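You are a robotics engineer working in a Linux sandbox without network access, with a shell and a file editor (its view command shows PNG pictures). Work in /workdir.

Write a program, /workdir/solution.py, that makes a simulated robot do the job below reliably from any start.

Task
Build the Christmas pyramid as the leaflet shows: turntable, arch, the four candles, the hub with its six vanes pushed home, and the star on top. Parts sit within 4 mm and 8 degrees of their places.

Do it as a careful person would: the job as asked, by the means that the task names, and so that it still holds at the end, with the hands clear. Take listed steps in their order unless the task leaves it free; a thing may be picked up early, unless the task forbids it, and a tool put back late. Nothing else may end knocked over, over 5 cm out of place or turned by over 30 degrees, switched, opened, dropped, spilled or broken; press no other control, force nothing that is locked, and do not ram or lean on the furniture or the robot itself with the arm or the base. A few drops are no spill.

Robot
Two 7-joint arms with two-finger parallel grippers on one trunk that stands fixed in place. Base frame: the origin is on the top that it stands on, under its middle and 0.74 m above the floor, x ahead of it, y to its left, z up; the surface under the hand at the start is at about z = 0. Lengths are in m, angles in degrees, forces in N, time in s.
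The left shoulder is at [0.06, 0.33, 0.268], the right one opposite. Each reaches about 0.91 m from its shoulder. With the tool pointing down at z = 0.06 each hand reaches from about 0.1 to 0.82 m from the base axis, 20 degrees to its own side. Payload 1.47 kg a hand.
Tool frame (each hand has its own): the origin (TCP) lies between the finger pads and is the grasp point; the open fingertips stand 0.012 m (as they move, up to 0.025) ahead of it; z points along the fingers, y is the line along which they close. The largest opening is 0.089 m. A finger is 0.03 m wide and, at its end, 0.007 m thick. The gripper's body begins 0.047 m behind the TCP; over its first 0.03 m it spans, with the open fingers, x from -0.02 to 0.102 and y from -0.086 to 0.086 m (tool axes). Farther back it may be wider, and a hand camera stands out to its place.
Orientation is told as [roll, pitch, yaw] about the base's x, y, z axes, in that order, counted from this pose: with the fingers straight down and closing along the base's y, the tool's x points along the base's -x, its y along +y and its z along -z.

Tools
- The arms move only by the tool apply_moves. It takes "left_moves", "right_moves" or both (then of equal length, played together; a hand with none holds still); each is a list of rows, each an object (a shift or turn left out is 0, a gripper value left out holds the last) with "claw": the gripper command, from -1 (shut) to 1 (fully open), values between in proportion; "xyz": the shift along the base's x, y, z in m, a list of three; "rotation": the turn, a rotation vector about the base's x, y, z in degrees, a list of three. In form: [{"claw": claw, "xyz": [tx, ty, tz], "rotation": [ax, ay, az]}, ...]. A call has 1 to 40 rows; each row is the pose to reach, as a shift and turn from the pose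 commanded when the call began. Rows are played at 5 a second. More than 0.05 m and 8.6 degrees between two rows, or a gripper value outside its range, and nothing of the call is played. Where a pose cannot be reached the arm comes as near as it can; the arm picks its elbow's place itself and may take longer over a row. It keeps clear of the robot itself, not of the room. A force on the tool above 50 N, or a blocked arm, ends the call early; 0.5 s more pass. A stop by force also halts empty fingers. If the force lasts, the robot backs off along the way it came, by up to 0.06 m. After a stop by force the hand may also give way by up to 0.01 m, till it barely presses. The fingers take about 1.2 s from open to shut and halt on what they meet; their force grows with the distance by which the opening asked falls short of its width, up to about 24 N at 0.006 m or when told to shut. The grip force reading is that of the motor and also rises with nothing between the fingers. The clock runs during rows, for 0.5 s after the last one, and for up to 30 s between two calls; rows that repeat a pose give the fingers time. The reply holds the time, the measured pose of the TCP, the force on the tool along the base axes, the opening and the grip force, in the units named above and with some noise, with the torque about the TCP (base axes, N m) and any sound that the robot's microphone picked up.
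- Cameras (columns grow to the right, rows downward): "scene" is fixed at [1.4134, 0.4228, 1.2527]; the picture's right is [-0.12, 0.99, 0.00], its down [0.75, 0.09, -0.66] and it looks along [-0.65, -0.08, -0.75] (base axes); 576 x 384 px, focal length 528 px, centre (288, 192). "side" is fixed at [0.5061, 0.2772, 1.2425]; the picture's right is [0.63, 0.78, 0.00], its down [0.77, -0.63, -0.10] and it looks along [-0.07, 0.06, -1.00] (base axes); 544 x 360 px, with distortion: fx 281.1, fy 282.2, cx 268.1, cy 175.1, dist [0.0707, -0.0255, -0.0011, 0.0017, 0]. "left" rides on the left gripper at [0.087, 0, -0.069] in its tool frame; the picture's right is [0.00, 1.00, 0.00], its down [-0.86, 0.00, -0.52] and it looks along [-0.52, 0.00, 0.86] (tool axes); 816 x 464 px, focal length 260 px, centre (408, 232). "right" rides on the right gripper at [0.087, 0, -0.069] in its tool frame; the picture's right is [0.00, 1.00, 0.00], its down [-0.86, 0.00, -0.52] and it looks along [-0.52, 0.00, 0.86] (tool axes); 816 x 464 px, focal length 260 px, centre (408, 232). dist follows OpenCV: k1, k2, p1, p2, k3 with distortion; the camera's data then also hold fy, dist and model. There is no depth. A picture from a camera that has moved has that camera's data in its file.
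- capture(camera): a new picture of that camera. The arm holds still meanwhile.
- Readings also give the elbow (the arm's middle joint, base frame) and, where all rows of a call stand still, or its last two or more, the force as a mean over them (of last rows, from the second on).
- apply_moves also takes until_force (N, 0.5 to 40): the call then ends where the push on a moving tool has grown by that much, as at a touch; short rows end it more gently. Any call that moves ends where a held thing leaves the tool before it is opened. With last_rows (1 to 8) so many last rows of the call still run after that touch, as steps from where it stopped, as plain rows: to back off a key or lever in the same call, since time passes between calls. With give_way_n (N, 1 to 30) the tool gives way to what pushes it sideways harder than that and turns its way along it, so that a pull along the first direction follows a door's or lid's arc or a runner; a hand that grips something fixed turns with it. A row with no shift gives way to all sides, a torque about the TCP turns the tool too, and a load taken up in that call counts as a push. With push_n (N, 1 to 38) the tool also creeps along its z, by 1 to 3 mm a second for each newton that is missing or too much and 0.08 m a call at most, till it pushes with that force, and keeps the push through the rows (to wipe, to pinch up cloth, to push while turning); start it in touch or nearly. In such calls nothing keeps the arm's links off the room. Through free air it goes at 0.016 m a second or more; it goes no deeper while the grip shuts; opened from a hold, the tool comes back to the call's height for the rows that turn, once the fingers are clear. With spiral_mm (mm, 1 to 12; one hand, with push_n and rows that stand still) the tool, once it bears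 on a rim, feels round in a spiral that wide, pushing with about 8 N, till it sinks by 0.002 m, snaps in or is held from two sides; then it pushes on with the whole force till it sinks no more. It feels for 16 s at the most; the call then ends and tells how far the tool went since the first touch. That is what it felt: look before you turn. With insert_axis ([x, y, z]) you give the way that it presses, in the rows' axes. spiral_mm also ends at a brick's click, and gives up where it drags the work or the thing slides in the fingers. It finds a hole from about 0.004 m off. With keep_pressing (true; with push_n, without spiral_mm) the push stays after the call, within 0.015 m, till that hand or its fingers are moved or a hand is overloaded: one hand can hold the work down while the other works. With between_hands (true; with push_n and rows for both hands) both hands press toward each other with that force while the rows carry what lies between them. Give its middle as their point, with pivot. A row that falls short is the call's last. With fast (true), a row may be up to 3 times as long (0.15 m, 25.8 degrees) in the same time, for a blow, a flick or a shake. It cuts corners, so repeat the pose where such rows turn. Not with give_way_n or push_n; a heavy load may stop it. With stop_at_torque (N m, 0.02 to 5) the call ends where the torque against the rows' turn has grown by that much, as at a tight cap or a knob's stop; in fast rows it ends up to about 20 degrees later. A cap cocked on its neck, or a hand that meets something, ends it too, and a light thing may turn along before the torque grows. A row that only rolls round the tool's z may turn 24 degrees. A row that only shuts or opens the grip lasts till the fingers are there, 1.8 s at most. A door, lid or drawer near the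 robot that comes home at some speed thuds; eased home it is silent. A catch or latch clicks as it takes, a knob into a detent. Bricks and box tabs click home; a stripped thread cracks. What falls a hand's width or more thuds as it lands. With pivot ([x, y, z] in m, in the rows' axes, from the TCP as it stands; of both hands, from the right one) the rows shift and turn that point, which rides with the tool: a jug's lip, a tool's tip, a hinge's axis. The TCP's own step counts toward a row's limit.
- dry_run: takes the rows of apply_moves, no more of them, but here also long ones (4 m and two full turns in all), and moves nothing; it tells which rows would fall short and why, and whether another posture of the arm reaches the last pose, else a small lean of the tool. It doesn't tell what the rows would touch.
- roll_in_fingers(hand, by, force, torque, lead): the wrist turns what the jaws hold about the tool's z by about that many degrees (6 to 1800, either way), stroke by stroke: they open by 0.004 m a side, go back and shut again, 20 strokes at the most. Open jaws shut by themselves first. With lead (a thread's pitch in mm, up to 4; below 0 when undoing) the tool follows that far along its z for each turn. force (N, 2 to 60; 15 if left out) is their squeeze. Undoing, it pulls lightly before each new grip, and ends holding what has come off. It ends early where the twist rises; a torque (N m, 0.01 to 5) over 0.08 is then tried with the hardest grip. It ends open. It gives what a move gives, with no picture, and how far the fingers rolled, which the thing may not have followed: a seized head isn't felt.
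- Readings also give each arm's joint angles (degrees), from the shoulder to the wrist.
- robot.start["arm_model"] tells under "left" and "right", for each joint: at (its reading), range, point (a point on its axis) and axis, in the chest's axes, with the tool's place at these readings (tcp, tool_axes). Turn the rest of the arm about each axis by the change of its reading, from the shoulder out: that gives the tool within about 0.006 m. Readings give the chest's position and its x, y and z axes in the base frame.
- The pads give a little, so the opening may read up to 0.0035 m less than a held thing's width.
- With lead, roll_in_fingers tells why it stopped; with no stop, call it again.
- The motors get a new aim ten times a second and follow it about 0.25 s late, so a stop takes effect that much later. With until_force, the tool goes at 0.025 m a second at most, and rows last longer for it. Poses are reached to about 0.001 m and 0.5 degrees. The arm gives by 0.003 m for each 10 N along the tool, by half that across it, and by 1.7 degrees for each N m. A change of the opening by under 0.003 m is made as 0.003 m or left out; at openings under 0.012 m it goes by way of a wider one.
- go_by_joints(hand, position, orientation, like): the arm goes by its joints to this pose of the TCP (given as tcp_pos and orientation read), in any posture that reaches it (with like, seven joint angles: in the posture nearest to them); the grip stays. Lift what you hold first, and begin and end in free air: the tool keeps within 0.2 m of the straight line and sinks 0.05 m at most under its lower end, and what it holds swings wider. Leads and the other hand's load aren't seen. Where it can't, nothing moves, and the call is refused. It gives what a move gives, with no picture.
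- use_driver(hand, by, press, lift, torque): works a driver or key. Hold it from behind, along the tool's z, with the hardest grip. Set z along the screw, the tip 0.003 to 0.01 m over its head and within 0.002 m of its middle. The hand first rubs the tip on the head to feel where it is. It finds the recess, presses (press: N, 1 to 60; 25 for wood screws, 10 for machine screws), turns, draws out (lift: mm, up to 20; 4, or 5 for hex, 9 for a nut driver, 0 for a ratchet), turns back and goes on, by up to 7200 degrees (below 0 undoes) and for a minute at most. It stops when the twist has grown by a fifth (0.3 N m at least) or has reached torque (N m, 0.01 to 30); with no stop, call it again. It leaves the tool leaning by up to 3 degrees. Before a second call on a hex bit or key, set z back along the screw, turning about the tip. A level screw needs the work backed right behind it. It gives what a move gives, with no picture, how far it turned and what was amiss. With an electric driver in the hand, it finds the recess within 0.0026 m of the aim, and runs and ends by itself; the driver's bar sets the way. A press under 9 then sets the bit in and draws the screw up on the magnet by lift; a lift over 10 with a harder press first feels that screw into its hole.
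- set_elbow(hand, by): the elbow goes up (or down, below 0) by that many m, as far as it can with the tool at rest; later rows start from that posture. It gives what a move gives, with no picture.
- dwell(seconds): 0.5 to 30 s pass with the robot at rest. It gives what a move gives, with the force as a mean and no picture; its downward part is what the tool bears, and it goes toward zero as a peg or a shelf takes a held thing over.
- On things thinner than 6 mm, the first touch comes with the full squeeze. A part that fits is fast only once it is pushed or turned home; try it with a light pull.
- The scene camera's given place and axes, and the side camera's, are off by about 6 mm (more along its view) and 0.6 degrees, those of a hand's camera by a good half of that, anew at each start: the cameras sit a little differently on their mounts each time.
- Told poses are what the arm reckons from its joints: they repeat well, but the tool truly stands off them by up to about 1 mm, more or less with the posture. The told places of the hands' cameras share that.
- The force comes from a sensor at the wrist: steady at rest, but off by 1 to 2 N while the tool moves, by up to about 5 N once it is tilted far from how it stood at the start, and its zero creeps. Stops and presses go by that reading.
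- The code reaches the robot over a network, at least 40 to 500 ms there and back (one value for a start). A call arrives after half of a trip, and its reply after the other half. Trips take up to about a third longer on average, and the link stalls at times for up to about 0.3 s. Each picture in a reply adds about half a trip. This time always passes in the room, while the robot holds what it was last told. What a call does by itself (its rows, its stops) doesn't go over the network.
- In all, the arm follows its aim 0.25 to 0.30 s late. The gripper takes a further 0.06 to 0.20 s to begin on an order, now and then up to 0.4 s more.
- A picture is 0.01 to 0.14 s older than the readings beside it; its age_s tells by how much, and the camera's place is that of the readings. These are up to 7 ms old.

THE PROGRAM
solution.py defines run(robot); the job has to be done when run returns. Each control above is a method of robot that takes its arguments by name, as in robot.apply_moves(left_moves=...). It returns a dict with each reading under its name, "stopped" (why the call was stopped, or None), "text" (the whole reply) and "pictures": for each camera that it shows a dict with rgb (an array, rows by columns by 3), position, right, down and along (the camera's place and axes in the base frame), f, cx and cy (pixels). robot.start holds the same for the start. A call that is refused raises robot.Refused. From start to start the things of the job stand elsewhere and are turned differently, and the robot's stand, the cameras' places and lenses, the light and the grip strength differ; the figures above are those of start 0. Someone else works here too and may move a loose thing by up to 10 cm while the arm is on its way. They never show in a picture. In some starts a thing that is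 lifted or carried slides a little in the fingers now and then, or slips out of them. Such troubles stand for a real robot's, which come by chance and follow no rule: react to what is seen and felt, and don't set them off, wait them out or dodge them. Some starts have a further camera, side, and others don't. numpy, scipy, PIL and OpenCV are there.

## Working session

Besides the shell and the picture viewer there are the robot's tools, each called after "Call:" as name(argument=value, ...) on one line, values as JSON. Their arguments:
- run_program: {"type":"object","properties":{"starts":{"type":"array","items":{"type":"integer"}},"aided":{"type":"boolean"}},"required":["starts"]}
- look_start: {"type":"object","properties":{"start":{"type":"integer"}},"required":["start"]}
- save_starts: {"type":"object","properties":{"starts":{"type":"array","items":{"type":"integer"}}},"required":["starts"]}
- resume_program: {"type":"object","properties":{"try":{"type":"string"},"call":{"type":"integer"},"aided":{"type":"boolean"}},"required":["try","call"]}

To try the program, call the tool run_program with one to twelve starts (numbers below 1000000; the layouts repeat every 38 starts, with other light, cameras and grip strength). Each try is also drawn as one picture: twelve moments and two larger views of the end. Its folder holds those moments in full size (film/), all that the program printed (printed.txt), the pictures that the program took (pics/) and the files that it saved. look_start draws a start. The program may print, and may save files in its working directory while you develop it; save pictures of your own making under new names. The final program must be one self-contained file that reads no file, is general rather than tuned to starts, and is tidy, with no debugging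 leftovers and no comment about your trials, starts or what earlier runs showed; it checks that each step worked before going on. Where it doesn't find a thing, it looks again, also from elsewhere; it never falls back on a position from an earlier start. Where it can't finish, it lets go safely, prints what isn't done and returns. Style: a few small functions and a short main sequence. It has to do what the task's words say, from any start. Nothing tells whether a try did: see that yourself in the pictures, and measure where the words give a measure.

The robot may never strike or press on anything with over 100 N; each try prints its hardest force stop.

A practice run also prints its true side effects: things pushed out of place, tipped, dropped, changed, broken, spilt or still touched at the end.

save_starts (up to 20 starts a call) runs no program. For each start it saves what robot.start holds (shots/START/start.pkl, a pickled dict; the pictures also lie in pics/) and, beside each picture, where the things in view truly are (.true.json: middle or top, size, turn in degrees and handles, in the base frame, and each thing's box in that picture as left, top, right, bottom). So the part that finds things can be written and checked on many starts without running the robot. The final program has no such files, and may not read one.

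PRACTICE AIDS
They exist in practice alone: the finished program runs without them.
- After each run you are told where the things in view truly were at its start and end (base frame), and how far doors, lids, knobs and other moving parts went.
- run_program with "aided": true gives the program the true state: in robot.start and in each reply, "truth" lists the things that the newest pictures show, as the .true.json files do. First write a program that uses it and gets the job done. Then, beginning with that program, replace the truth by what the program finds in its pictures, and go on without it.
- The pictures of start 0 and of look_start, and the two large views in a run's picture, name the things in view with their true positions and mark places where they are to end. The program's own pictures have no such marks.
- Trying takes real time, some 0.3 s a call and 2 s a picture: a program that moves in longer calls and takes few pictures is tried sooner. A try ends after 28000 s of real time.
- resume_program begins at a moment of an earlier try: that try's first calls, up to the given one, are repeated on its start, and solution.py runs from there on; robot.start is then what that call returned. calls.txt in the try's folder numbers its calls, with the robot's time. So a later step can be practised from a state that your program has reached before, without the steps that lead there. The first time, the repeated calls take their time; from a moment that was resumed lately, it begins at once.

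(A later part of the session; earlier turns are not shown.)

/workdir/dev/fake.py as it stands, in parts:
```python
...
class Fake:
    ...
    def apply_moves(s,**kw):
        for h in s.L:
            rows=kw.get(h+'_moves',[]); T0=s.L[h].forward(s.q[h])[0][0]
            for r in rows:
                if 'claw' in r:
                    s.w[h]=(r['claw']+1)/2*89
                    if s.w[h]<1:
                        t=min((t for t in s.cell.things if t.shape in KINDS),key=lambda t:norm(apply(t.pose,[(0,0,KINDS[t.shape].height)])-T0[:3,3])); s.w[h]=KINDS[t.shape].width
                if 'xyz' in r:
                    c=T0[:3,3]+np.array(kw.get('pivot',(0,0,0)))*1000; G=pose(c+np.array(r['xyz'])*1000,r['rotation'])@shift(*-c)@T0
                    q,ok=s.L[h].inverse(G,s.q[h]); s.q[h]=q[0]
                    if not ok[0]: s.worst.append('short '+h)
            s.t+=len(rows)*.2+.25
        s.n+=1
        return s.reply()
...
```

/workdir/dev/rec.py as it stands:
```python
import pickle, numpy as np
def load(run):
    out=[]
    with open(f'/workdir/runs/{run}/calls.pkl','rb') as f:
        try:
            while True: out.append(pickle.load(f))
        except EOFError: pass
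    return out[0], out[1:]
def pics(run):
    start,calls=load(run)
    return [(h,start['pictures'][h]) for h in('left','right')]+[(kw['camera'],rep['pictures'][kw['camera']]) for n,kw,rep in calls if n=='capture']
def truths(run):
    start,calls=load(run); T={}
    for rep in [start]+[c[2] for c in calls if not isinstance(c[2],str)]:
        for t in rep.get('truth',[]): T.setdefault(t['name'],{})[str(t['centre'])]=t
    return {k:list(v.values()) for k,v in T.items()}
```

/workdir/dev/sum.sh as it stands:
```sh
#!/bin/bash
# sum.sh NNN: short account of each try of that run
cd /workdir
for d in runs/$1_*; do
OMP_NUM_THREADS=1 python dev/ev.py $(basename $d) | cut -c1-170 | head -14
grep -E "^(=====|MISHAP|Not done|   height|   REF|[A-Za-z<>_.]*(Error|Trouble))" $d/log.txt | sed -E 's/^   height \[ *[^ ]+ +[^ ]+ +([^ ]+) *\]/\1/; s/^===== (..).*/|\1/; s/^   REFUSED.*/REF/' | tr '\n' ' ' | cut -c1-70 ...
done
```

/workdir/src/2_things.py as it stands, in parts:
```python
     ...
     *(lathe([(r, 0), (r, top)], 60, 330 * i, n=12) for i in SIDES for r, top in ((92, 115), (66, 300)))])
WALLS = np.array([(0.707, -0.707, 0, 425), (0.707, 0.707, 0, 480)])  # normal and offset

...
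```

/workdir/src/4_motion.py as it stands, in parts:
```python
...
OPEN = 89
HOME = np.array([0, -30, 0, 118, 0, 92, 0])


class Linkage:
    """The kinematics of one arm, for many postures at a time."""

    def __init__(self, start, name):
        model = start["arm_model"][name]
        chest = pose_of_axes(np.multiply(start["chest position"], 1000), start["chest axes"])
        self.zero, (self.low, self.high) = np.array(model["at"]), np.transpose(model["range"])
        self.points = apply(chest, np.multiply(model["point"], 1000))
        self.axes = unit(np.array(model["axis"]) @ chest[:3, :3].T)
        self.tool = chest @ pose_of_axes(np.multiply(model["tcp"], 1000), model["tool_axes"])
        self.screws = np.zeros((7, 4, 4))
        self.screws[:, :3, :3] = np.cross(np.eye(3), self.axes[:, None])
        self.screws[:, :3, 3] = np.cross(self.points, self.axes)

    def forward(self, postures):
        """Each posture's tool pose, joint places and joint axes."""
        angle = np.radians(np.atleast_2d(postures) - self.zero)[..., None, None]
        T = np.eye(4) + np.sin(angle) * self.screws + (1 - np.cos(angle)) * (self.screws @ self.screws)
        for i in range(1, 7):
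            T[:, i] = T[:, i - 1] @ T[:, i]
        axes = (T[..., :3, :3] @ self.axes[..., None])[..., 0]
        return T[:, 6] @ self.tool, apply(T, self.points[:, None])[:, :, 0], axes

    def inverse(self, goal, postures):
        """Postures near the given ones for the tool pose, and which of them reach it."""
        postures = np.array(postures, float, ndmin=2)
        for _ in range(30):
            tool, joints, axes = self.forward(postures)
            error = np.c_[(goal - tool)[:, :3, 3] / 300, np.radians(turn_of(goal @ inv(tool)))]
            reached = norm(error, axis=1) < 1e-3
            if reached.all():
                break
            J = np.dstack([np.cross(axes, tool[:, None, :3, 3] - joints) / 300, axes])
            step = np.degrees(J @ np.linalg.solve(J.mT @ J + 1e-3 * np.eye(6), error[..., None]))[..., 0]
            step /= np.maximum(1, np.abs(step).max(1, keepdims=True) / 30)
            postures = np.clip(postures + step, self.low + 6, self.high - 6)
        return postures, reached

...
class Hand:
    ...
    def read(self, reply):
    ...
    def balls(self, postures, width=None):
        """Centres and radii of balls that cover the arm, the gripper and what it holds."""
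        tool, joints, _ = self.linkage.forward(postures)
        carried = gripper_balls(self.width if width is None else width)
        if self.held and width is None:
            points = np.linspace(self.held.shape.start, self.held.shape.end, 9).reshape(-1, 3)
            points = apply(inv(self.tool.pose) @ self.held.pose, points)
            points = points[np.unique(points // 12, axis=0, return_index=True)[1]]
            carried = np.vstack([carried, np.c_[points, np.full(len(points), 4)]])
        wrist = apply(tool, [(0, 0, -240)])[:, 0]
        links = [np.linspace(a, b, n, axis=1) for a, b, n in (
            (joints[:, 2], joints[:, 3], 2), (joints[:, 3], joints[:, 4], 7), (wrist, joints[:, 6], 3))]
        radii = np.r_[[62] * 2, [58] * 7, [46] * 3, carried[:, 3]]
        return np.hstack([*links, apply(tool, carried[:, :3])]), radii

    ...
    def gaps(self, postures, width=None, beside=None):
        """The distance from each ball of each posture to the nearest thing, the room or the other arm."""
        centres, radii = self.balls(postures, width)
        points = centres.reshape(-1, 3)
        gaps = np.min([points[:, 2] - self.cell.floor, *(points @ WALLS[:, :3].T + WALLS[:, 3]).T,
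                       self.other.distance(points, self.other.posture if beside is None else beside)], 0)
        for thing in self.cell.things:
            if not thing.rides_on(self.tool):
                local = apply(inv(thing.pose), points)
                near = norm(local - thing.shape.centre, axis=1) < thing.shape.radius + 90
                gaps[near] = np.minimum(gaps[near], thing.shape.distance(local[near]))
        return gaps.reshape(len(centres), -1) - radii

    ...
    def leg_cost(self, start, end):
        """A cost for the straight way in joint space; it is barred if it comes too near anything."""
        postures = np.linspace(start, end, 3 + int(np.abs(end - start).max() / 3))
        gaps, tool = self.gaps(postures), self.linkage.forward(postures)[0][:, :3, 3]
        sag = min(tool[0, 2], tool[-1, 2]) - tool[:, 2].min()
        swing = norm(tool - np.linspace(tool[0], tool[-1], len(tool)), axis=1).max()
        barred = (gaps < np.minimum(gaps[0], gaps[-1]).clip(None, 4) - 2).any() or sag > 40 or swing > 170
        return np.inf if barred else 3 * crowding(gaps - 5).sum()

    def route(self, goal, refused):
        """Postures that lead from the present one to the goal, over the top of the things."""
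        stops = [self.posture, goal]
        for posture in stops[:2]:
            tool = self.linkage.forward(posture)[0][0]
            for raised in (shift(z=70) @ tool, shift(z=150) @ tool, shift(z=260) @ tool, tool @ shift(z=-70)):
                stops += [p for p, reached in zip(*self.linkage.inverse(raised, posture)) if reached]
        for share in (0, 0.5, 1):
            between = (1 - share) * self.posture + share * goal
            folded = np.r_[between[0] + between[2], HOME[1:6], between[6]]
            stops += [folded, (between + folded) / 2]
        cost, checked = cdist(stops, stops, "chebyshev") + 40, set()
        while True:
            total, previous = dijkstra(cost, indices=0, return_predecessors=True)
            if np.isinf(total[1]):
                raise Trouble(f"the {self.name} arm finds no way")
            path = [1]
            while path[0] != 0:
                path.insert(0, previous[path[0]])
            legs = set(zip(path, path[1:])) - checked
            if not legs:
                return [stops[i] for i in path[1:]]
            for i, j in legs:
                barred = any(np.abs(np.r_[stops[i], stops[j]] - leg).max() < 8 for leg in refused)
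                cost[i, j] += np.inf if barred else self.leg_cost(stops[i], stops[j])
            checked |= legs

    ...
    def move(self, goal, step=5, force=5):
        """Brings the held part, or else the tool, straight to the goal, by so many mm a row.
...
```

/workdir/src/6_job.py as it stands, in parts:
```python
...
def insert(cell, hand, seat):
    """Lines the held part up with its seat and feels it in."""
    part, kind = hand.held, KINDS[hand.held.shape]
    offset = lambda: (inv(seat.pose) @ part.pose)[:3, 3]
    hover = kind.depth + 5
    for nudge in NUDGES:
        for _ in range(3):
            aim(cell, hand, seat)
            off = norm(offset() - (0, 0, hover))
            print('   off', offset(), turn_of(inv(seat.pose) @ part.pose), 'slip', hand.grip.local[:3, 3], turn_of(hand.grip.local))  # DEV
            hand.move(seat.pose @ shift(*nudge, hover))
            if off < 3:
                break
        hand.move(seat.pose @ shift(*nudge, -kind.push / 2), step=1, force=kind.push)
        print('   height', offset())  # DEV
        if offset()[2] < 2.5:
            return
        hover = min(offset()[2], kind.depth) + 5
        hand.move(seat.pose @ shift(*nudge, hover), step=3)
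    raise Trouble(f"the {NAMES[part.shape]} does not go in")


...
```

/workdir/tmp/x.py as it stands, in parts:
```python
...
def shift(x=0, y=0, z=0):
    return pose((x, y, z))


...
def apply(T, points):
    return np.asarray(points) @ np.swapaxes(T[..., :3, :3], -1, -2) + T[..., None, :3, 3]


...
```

```bash
cd /workdir; OMP_NUM_THREADS=1 python dev/ev.py $(ls runs | grep -E '^0(19|2[0-4])') | grep -v "radii None" | cut -c1-150
```

```text
== 019_start2
== 019_start38
== 019_start50
== 019_start57Traceback (most recent call last):
  File "/workdir/dev/ev.py", line 7, in <module>
    start,calls=load(run); calls=[c for c in calls if not isinstance(c[2],str)]; print('==',run)
                ~~~~^^^^^
  File "/workdir/dev/rec.py", line 4, in load
    with open(f'/workdir/runs/{run}/calls.pkl','rb') as f:
         ~~~~^^^^^^^^^^^^^^^^^^^^^^^^^^^^^^^^^^^^^^^
FileNotFoundError: [Errno 2] No such file or directory: '/workdir/runs/020_start38/calls.pkl'
```

```bash
cd /workdir; OMP_NUM_THREADS=1 python dev/ev.py $(ls runs/02[2-4]*/calls.pkl | cut -d/ -f2) | grep -v "radii" | cut -c1-150 | head -70; df -h /workdir | tail -1; du -sh runs
```

```text
== 022_start114
  [295] left vane in hand [-0.7  0.3 33.4] -> [-0.5  0.2 38.4] tilt 90 go_by_joints tcp [325.6 498.9 390.4]
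  [296] left vane in hand [-0.5  0.2 38.4] -> [-5.1  0.3 43.2] tilt 145 go_by_joints tcp [483.8 336.6 212.1]
  [352] rack moved [667. 341.  13.] -> [660. 343.  13.] yaw 55.0
  [380] left star in hand [-2.7 -0.3 20.8] -> [-4.5 -0.4 25.6] tilt 8 go_by_joints tcp [389.8 271.5 349. ]
  [399] hub moved [399. 236. 217.] -> [405. 241. 217.] yaw 51.0
  [402] arch moved [402. 238. 104.] -> [403. 241. 107.] yaw 45.0
  [402] hub moved [405. 242. 217.] -> [408. 248. 217.] yaw 52.0
== 022_start116
  [361] rack moved [672. 371.  13.] -> [668. 366.  35.] yaw 76.0
  [362] rack moved [668. 366.  35.] -> [324. 334. 258.] yaw -173.0
  [363] rack moved [324. 334. 258.] -> [366. 335. 265.] yaw 131.0
  [366] rack moved [366. 335. 265.] -> [355. 330. 265.] yaw 133.0
  [369] right hub in hand [ 0.2 -0.1 23.1] -> [-4.   1.  23.5] tilt 1 apply_moves tcp [398.3 235.2 251.4]
  [369] rack moved [355. 330. 265.] -> [358. 331. 272.] yaw 131.0
  [372] rack moved [358. 331. 273.] -> [360. 331. 278.] yaw 131.0
  [373] rack moved [360. 331. 278.] -> [365. 330. 282.] yaw 129.0
  [374] rack moved [365. 330. 282.] -> [369. 330. 292.] yaw 128.0
== 022_start137
  [34] left EMPTY at [363.4 201.5 254.6] go_by_joints t 76.9
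== 022_start149
== 024_start116
== 024_start137
  [168] hub moved [392. -16.  19.] -> [361.  32.  19.] yaw 22.0
  [216] left vane in hand [ 0.5  0.4 33.7] -> [ 1.  -0.3 36.1] tilt 112 go_by_joints tcp [475.5 344.6 320. ]
  [311] left vane in hand [ 0.1  0.  33.3] -> [-2.6 -0.5 32.9] tilt 145 apply_moves tcp [447.8 270.9 211.7]
== 024_start202
  [204] left vane in hand [ 0.  -0.2 33.4] -> [-0.8 -0.3 50.5] tilt 90 apply_moves tcp [660.2 385.1 128.4]
  [234] left vane in hand [-0.6 -0.3 34. ] -> [-1.1  0.1 45.9] tilt 90 apply_moves tcp [640.7 328.  128.9]
  [328] left vane in hand [ 0.1  0.4 33.5] -> [-1.   0.  38.9] tilt 132 go_by_joints tcp [372.6 429.8 282.9]
  [359] left vane in hand [-7.4 -0.1 31.9] -> [-12.4  -0.4  32.8] tilt 35 go_by_joints tcp [471.5 420.  196.1]
== 024_start205
  [70] right arch in hand [ 0.8 -0.4 84.8] -> [ 0.2 -0.7 87.3] tilt 0 go_by_joints tcp [400.6 237.6 261.3]
  [315] left vane in hand [ 1.1  0.1 34.1] -> [-4.6 -0.2 35. ] tilt 146 go_by_joints tcp [432.3 362.8 211.5]
  [344] left vane in hand [ 0.   0.3 34.4] -> [-0.9 -0.3 38.1] tilt 132 go_by_joints tcp [373.9 428.3 283.1]
  [417] leaflet moved [478. 677. 133.] -> [473. 680. 133.] yaw 53.0
== 024_start211
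== 024_start212
== 024_start214
  [30] left EMPTY at [107.   41.6 392.6] go_by_joints t 61.6
  [30] turntable moved [116. 175.  98.] -> [110. 135.  95.] yaw 59.0
  [31] turntable moved [110. 135.  95.] -> [103. 149.  90.] yaw 56.0
  [33] turntable moved [103. 149.  90.] -> [ 85. 140.  90.] yaw 55.0
== 024_start218
  [218] left vane in hand [-0.  -1.3 35.4] -> [-1.   0.7 33.7] tilt 145 go_by_joints tcp [423.9 366.2 212.9]
  [251] left vane in hand [-0.3 -1.4 35.5] -> [-0.7  0.1 33.7] tilt 144 apply_moves tcp [420.3 343.3 212.7]
  [308] left vane in hand [ 0.  -1.1 34.8] -> [-0.8  1.1 32.9] tilt 145 go_by_joints tcp [424.6 364.4 213.6]
  [341] left vane in hand [-0.5 -0.7 35.1] -> [-0.8  0.6 33.3] tilt 144 apply_moves tcp [418.6 344.8 210.8]
/dev/vda        252G  5.0G   77G   7% /
3.3G	runs
```

```bash
cd /workdir; cp -r src tmp/src_v2; python - <<'E'
import re
p='src/4_motion.py'; s=open(p).read()
s=s.replace('''HOME = np.array([0, -30, 0, 118, 0, 92, 0])
''','''HOME = np.array([0, -30, 0, 118, 0, 92, 0])

# Balls (link, x, y, z, radius) that cover an arm as it stands straight up from its shoulder.
ARM = np.array([
    (0, 0, 45, 0, 58), (1, 0, -65, 0, 58), (1, 0, -55, 90, 55), (1, 0, 0, 160, 54), (2, 0, 0, 235, 50),
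    (2, 52, -5, 293, 54), (3, 52, 70, 293, 50), (3, 15, 75, 340, 48), (3, -22, 75, 385, 50), (3, -25, 5, 395, 48),
    (3, -25, 0, 450, 46), (4, -25, 0, 505, 46), (4, -25, 52, 570, 42), (4, -25, 64, 635, 44), (5, -25, -10, 635, 46),
    (5, -101, 0, 635, 46), (5, -101, 0, 700, 46)])
SHOULDER = 3  # so many of the balls are the shoulder
''')
s=s.replace('''        self.screws[:, :3, 3] = np.cross(self.points, self.axes)

    def forward(self, postures):
        """Each posture's tool pose, joint places and joint axes."""
        angle = np.radians(np.atleast_2d(postures) - self.zero)[..., None, None]
        T = np.eye(4) + np.sin(angle) * self.screws + (1 - np.cos(angle)) * (self.screws @ self.screws)
        for i in range(1, 7):
            T[:, i] = T[:, i - 1] @ T[:, i]
        axes = (T[..., :3, :3] @ self.axes[..., None])[..., 0]
        return T[:, 6] @ self.tool, apply(T, self.points[:, None])[:, :, 0], axes
''','''        self.screws[:, :3, 3] = np.cross(self.points, self.axes)
        self.balls = apply(inv(self.links(np.zeros(7))[0, ARM[:, 0]]), self.points[0] + ARM[:, None, 1:4])

    def links(self, postures):
        """How each posture moves each link."""
        angle = np.radians(np.atleast_2d(postures) - self.zero)[..., None, None]
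        T = np.eye(4) + np.sin(angle) * self.screws + (1 - np.cos(angle)) * (self.screws @ self.screws)
        for i in range(1, 7):
            T[:, i] = T[:, i - 1] @ T[:, i]
        return T

    def forward(self, postures):
        return self.links(postures)[:, 6] @ self.tool
''')
s=s.replace('''            tool, joints, axes = self.forward(postures)
            error''','''            links = self.links(postures)
            tool, joints = links[:, 6] @ self.tool, apply(links, self.points[:, None])[:, :, 0]
            axes = (links[..., :3, :3] @ self.axes[..., None])[..., 0]
            error''')
s=s.replace('''        tool, joints, _ = self.linkage.forward(postures)
        carried =''','''        links = self.linkage.links(postures)
        carried =''')
a=s.index("        wrist = apply(tool, [(0, 0, -240)])"); b=s.index("        points = centres.reshape(-1, 3)")
s=s[:a]+'''        arm = apply(links[:, ARM[:, 0]], self.linkage.balls)[:, :, 0]
        return np.hstack([arm, apply(links[:, 6] @ self.linkage.tool, carried[:, :3])]), np.r_[ARM[:, 4], carried[:, 3]]

    def distance(self, points, postures):
        """Each point's distance from this arm in any of the postures, less a margin round its links."""
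        centres, radii = self.balls(postures)
        radii[:len(ARM)] += 12
        return np.min([(cdist(points, each) - radii).min(1) for each in centres], 0)

    def gaps(self, postures, width=None, beside=None):
        """The distance from each ball of each posture to the nearest thing, the room or the other arm."""
        centres, radii = self.balls(postures, width)
        centres, radii = centres[:, SHOULDER:], radii[SHOULDER:]
'''+s[b:]
s=s.replace("self.linkage.forward(postures)[0][:, :3, 3]","self.linkage.forward(postures)[:, :3, 3]").replace("self.linkage.forward(posture)[0][0]","self.linkage.forward(posture)[0]")
s=s.replace('''        cost, checked = cdist(stops, stops, "chebyshev") + 40, set()
''','''        detours = np.tile(stops, (3, 1)) + np.random.default_rng(0).normal(0, 20, (3 * len(stops), 7))
        detours = detours.clip(self.linkage.low + 10, self.linkage.high - 10)
        detours = detours[self.gaps(detours).min(1) > 25]
        stops, tolls = [*stops, *detours], [40] * len(stops) + [150] * len(detours)
        cost, checked = cdist(stops, stops, "chebyshev") + tolls, set()
''')
open(p,'w').write(s)
p='src/2_things.py'; s=open(p).read()
s=s.replace("(0.707, -0.707, 0, 425)","(0.707, -0.707, 0, 386)"); open(p,'w').write(s)
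p='src/6_job.py'; s=open(p).read()
s=s.replace('''        hand.move(seat.pose @ shift(*nudge, -kind.push / 2), step=1, force=kind.push)
        print('   height', offset())  # DEV
        if offset()[2] < 2.5:
            return
        hover = min(offset()[2], kind.depth) + 5
        hand.move(seat.pose @ shift(*nudge, hover), step=3)
''','''        for force in (kind.push, 1.7 * kind.push):
            hand.move(seat.pose @ shift(*nudge, -force / 2), step=1, force=force)
            print('   height', offset())  # DEV
            if not 2.2 < offset()[2] < kind.depth - 4:
                break
        hover = min(offset()[2], kind.depth) + 5
        if offset()[2] < 4 or hand.move(seat.pose @ shift(*nudge, hover), step=3):
            return
''')
open(p,'w').write(s)
p='dev/fake.py'; s=open(p).read(); s=s.replace("[0][0]\n            r[h","[0]\n            r[h").replace("T0=s.L[h].forward(s.q[h])[0][0]","T0=s.L[h].forward(s.q[h])[0]"); open(p,'w').write(s)
p='dev/sum.sh'; s=open(p).read()
s=s.replace("done","grep -o 'the [a-z ]* leant[^|]*' $d/log.txt | head -3\ndone") if False else s.replace("| cut -c1-700; echo\n","| cut -c1-700; echo\ngrep 'leant' $d/log.txt | cut -c1-200 | head -3\n"); open(p,'w').write(s)
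E
dev/mk.sh; export OMP_NUM_THREADS=1; (python dev/fake.py $(seq 0 2 37) > tmp/f0.txt &  python dev/fake.py $(seq 1 2 37) > tmp/f1.txt; wait); sort -n tmp/f0.txt tmp/f1.txt | cut -c1-330
```

```text
0 26s sim 572 n 263 tuL34 arL94 caL57 caL94 caL68 caL60 huL41 vaL104 vaL92 vaL85 vaL103 vaL87 vaL82 stL108/20 W [73, 201, 92, 61, 87, 103, 142, 138] ['{-15: 9999, 0: 9999, 15: 9999, 30: 9999, 45: 106, 60: 97, 75: 9999, 90: 9999}']  
1 22s sim 558 n 261 tuR18 arL80 caL52 caL95 caL68 caL61 huL40 vaL108 vaL92 vaL89 vaL105 vaL88 vaL86 stL92/20 W [51, 213, 92, 61, 87, 104, 142, 157] ['{-15: 9999, 0: 9999, 15: 9999, 30: 9999, 45: 106, 60: 106, 75: 9999, 90: 9999}']  
2 24s sim 559 n 261 tuR18 arL72 caL58 caL98 caL67 caL60 huL40 vaL101 vaL88 vaL87 vaL98 vaL83 vaL84 stL107/20 W [51, 213, 92, 61, 88, 104, 142, 138] ['{-15: 9999, 0: 9999, 15: 9999, 30: 9999, 45: 106, 60: 100, 75: 9999, 90: 9999}']  
3 28s sim 560 n 262 tuR19 arL96 caL52 caL95 caL66 caL60 huL42 vaL103 vaL91 vaL81 vaL102 vaL87 vaL77 stL89/20 W [51, 213, 92, 61, 87, 104, 142, 194] ['{-15: 9999, 0: 9999, 15: 9999, 30: 9999, 45: 106, 60: 97, 75: 88, 90: 158}']  
4 28s sim 564 n 261 tuR18 arL67 caL52 caL95 caL68 caL61 huL40 vaL85 vaL79 vaL81 vaL78 vaL78 vaL80 stR93/20 W [51, 213, 92, 61, 87, 104, 142, 85] ['{-15: 9999, 0: 9999, 15: 9999, 30: 9999, 45: 106, 60: 97, 75: 88, 90: 125}']  
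5 31s sim 582 n 264 tuR26 arL89 caL55 caL98 caL65 caL60 huL41 vaL146/20 vaL104 vaL89 vaL131/20 vaL97 vaL85 stR85/20 W [51, 213, 92, 61, 88, 104, 142, 68] ['{-15: 9999, 0: 9999, 15: 9999, 30: 9999, 45: 106, 60: 101, 75: 9999, 90: 9999}']  
6 27s sim 572 n 261 tuR18 arL70 caL54 caL95 caL68 caL61 huL41 vaL150/20 vaL104 vaL95 vaL122 vaL93 vaL87 stR79/20 W [51, 213, 92, 61, 88, 104, 142, 86] ['{-15: 9999, 0: 9999, 15: 9999, 30: 9999, 45: 107, 60: 101, 75: 9999, 90: 9999}']  
7 26s sim 558 n 260 tuR19 arL75 caL50 caL94 caL72 caL65 huL42 vaL102 vaL91 vaL85 vaL104 vaL86 vaL80 stR87/20 W [51, 213, 92, 61, 88, 104, 142, 88] ['{-15: 9999, 0: 9999, 15: 9999, 30: 9999, 45: 106, 60: 97, 75: 117, 90: 9999}']  
8 23s sim 556 n 259 tuR19 arR63 caL59 caL96 caL67 caL62 huL42 vaL100 vaL81 vaL79 vaL87 vaL78 vaL78 stR91/20 W [51, 222, 85, 61, 87, 104, 142, 85] ['{-15: 9999, 0: 9999, 15: 9999, 30: 9999, 45: 106, 60: 97, 75: 89, 90: 9999}']  
9 25s sim 556 n 262 tuR18 arL68 caL52 caL95 caL69 caL62 huL41 vaL107 vaL88 vaL82 vaL119 vaL83 vaL81 stR82/20 W [51, 213, 92, 61, 88, 104, 142, 86] ['{-15: 9999, 0: 9999, 15: 9999, 30: 9999, 45: 106, 60: 97, 75: 9999, 90: 9999}']  
10 25s sim 569 n 260 tuL80/20 arR57 caL60 caL95 caL67 caL60 huL41 vaL93 vaL86 vaL88 vaL83 vaL83 vaL84 stR91/20 W [123, 221, 85, 61, 88, 104, 142, 73] ['{-15: 9999, 0: 9999, 15: 9999, 30: 9999, 45: 106, 60: 97, 75: 9999, 90: 9999}']  
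11 23s sim 557 n 264 tuR19 arL77 caL51 caL95 caL68 caL65 huL41 vaL92 vaL82 vaL83 vaL89 vaL79 vaL79 stR87/20 W [49, 215, 92, 61, 87, 104, 142, 71] ['{-15: 9999, 0: 9999, 15: 9999, 30: 9999, 45: 106, 60: 97, 75: 92, 90: 9999}']  
12 24s sim 557 n 262 tuR17 arL67 caL54 caL95 caL66 caL61 huL40 vaL102 vaL90 vaL79 vaL105 vaL88 vaL75 stR92/20 W [51, 213, 92, 61, 88, 104, 142, 85] ['{-15: 9999, 0: 9999, 15: 9999, 30: 9999, 45: 106, 60: 97, 75: 88, 90: 9999}']  
13 24s sim 552 n 261 tuR24 arR53 caL66 caL99 caL69 caL61 huL40 vaL138 vaL98 vaL85 vaL134 vaL90 vaL85 stR85/20 W [86, 221, 85, 61, 88, 104, 142, 86] ['{-15: 9999, 0: 9999, 15: 9999, 30: 9999, 45: 106, 60: 101, 75: 9999, 90: 9999}']  
14 29s sim 579 n 268 tuL80 arR76 caL63 caL98 caL67 caL60 huL41 vaL98 vaL89 vaL114/20 vaL92 vaL82 vaL85 stR84/20 W [73, 227, 85, 61, 87, 104, 142, 88] ['{-15: 9999, 0: 9999, 15: 9999, 30: 9999, 45: 106, 60: 97, 75: 101, 90: 9999}']  
15 25s sim 567 n 269 tuL67 arR67 caL60 caL95 caL67 caL61 huL41 vaL96 vaL84 vaL83 vaL94 vaL79 vaL81 stL90/20 W [55, 221, 85, 61, 88, 104, 142, 74] ['{-15: 9999, 0: 9999, 15: 9999, 30: 9999, 45: 106, 60: 97, 75: 9999, 90: 9999}']  
16 24s sim 567 n 267 tuR19 arL80 caL51 caL96 caL65 caL61 huL41 vaL117 vaL102 vaL83 vaL134/20 vaL114 vaL78 stR82/20 W [51, 213, 92, 61, 88, 104, 142, 85] ['{-15: 9999, 0: 9999, 15: 9999, 30: 9999, 45: 106, 60: 97, 75: 88, 90: 91}']  
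17 23s sim 554 n 260 tuR27 arR71 caL59 caL95 caL69 caL61 huL45 vaL100 vaL87 vaL84 vaL98 vaL83 vaL82 stR104/40 W [51, 221, 85, 61, 88, 104, 108, 78] ['{-15: 9999, 0: 9999, 15: 9999, 30: 9999, 45: 98, 60: 93, 75: 9999, 90: 9999}']  
18 25s sim 561 n 263 tuL127 arR56 caL63 caL99 caL67 caL60 huL40 vaL130 vaL94 vaL84 vaL110 vaL83 vaL82 stR89/20 W [54, 221, 85, 61, 88, 104, 142, 86] ['{-15: 9999, 0: 9999, 15: 9999, 30: 9999, 45: 106, 60: 97, 75: 212, 90: 9999}']  
19 23s sim 559 n 266 tuR18 arL91 caL51 caL96 caL65 caL61 huL40 vaL88 vaL79 vaL82 vaL83 vaL77 vaL77 stL103/20 W [51, 213, 92, 61, 88, 104, 142, 194] ['{-15: 9999, 0: 9999, 15: 9999, 30: 9999, 45: 106, 60: 97, 75: 88, 90: 9999}']  
20 26s sim 573 n 266 tuL80 arL66 caL52 caL97 caL64 caL61 huL40 vaL99 vaL89 vaL85 vaL97 vaL83 vaL80 stL94/20 W [54, 214, 92, 61, 88, 103, 142, 120] ['{-15: 9999, 0: 9999, 15: 9999, 30: 9999, 45: 106, 60: 97, 75: 116, 90: 9999}']  
21 24s sim 559 n 267 tuR16 arL94 caL57 caL99 caL65 caL61 huL41 vaL92 vaL81 vaL81 vaL91 vaL76 vaL76 stR89/20 W [51, 213, 92, 61, 87, 104, 142, 76] ['{-15: 9999, 0: 9999, 15: 9999, 30: 9999, 45: 106, 60: 97, 75: 88, 90: 90}']  
22 25s sim 573 n 266 tuL75 arL57 caL51 caL94 caL71 caL64 huL40 vaL102 vaL85 vaL83 vaL84 vaL82 vaL82 stR91/20 W [54, 214, 92, 61, 88, 103, 142, 71] ['{-15: 9999, 0: 9999, 15: 9999, 30: 9999, 45: 106, 60: 97, 75: 118, 90: 9999}']  
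23 24s sim 565 n 264 tuL84 arL55 caL52 caL113 caL68 caL70 huL41 vaL102 vaL89 vaL80 vaL100 vaL83 vaL78 stR91/20 W [65, 200, 81, 62, 89, 70, 66, 82] ['{-15: 9999, 0: 9999, 15: 9999, 30: 91, 45: 84, 60: 86, 75: 9999, 90: 9999}']  
24 34s sim 539 n 250 tuL79 arR67 caL62 caL99 caL66 caL60 huL41 vaL107 vaL95 vaL88 vaL106 vaL90 vaL85 stL159/20 stL259/20 stL359/20 stL459/20 stL559/20 stL659/20 W [73, 227, 85, 61, 87, 104, 142] ['{-15: 9999, 0: 9999, 15: 9999, 30: 9999, 45: 106, 60: 100, 75: 9999, 90: 9999}', 'MISHAP the left arm finds no way', 'MISHAP the left
25 23s sim 564 n 263 tuR21 arL69 caL54 caL95 caL68 caL61 huL42 vaL109 vaL97 vaL90 vaL105 vaL92 vaL82 stL90/20 W [51, 213, 92, 61, 87, 104, 142, 145] ['{-15: 9999, 0: 9999, 15: 9999, 30: 9999, 45: 106, 60: 97, 75: 101, 90: 9999}']  
26 25s sim 577 n 265 tuL87 arL63 caL54 caL95 caL67 caL61 huL40 vaL102 vaL91 vaL84 vaL103 vaL84 vaL82 stL89/20 W [73, 201, 92, 61, 87, 103, 142, 122] ['{-15: 9999, 0: 9999, 15: 9999, 30: 9999, 45: 106, 60: 97, 75: 361, 90: 9999}']  
27 23s sim 556 n 262 tuR21 arL77 caL57 caL94 caL69 caL61 huL40 vaL108 vaL94 vaL83 vaL106 vaL91 vaL77 stR89/20 W [83, 207, 92, 61, 88, 104, 142, 76] ['{-15: 9999, 0: 9999, 15: 9999, 30: 9999, 45: 106, 60: 97, 75: 88, 90: 95}']  
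28 24s sim 572 n 259 tuR19 arL99/20 caL56 caL95 caL71 caL64 huR48 vaL137/20 vaL101 vaL89 vaL124 vaL87 vaL82 stR91/20 W [51, 238, 95, 61, 87, 104, 49, 88] ['{-15: 9999, 0: 9999, 15: 9999, 30: 9999, 45: 108, 60: 100, 75: 97, 90: 9999}']  
29 23s sim 567 n 264 tuR16 arL87 caL58 caL98 caL67 caL60 huL40 vaL109 vaL91 vaL85 vaL111 vaL85 vaL85 stL88/20 W [51, 213, 92, 61, 87, 104, 142, 122] ['{-15: 9999, 0: 9999, 15: 9999, 30: 9999, 45: 106, 60: 101, 75: 9999, 90: 9999}']  
30 22s sim 556 n 258 tuR17 arR66 caL60 caL95 caL67 caL61 huL44 vaL107 vaL98 vaL142/20 vaL104 vaL93 vaL88 stL91/20 W [51, 222, 85, 61, 87, 104, 108, 75] ['{-15: 9999, 0: 9999, 15: 9999, 30: 9999, 45: 97, 60: 95, 75: 9999, 90: 9999}']  
31 23s sim 518 n 243 tuR18 arR65 caL60 caL96 caL66 caL62 huL40 vaL118 vaL103 vaL95 vaL130 vaL98 vaL88 W [51, 221, 85, 61, 88, 104, 142] ['{-15: 9999, 0: 9999, 15: 9999, 30: 9999, 45: 106, 60: 97, 75: 117, 90: 9999}', 'MISHAP no grasp suits the star', 'MISHAP no grasp suits the star', 'MISHAP no grasp suits the star', 'MISHAP no 
32 23s sim 561 n 260 tuL95/20 arL62 caL52 caL95 caL67 caL61 huL41 vaL96 vaL85 vaL86 vaL91 vaL81 vaL82 stR92/20 W [123, 201, 92, 61, 88, 103, 142, 73] ['{-15: 9999, 0: 9999, 15: 9999, 30: 9999, 45: 106, 60: 97, 75: 9999, 90: 9999}']  
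33 24s sim 555 n 264 tuR23 arL80 caL52 caL96 caL68 caL61 huL41 vaL101 vaL82 vaL78 vaL93 vaL76 vaL76 stL92/20 W [51, 213, 92, 61, 88, 104, 142, 194] ['{-15: 9999, 0: 9999, 15: 9999, 30: 9999, 45: 106, 60: 97, 75: 88, 90: 9999}']  
34 26s sim 574 n 265 tuL78 arL59 caL55 caL98 caL67 caL60 huL40 vaL117 vaL96 vaL90 vaL95 vaL86 vaL85 stR78/20 W [54, 214, 92, 61, 87, 103, 142, 86] ['{-15: 9999, 0: 9999, 15: 9999, 30: 9999, 45: 106, 60: 99, 75: 9999, 90: 9999}']  
35 21s sim 117 n 52 tuR26 arL93 caL237/40 W [51, 213, 73] ['MISHAP no grasp suits the candle', 'MISHAP no grasp suits the candle', 'MISHAP no grasp suits the candle', 'MISHAP no grasp suits the candle', 'MISHAP no grasp suits the candle', 'MISHAP no grasp suits the candle']  TROUBLE the candle could not be put in its place
36 24s sim 566 n 260 tuR16 arR64 caL60 caL95 caL68 caL61 huL41 vaL141/20 vaL101 vaL91 vaL124 vaL87 vaL82 stL94/20 W [51, 221, 85, 61, 88, 104, 142, 194] ['{-15: 9999, 0: 9999, 15: 9999, 30: 9999, 45: 106, 60: 97, 75: 91, 90: 9999}']  
37 24s sim 571 n 267 tuL56 arL98 caL52 caL95 caL67 caL61 huL41 vaL102 vaL83 vaL78 vaL98 vaL77 vaL75 stR87/20 W [73, 201, 92, 61, 87, 103, 142, 85] ['{-15: 9999, 0: 9999, 15: 9999, 30: 9999, 45: 106, 60: 97, 75: 88, 90: 9999}']  
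```

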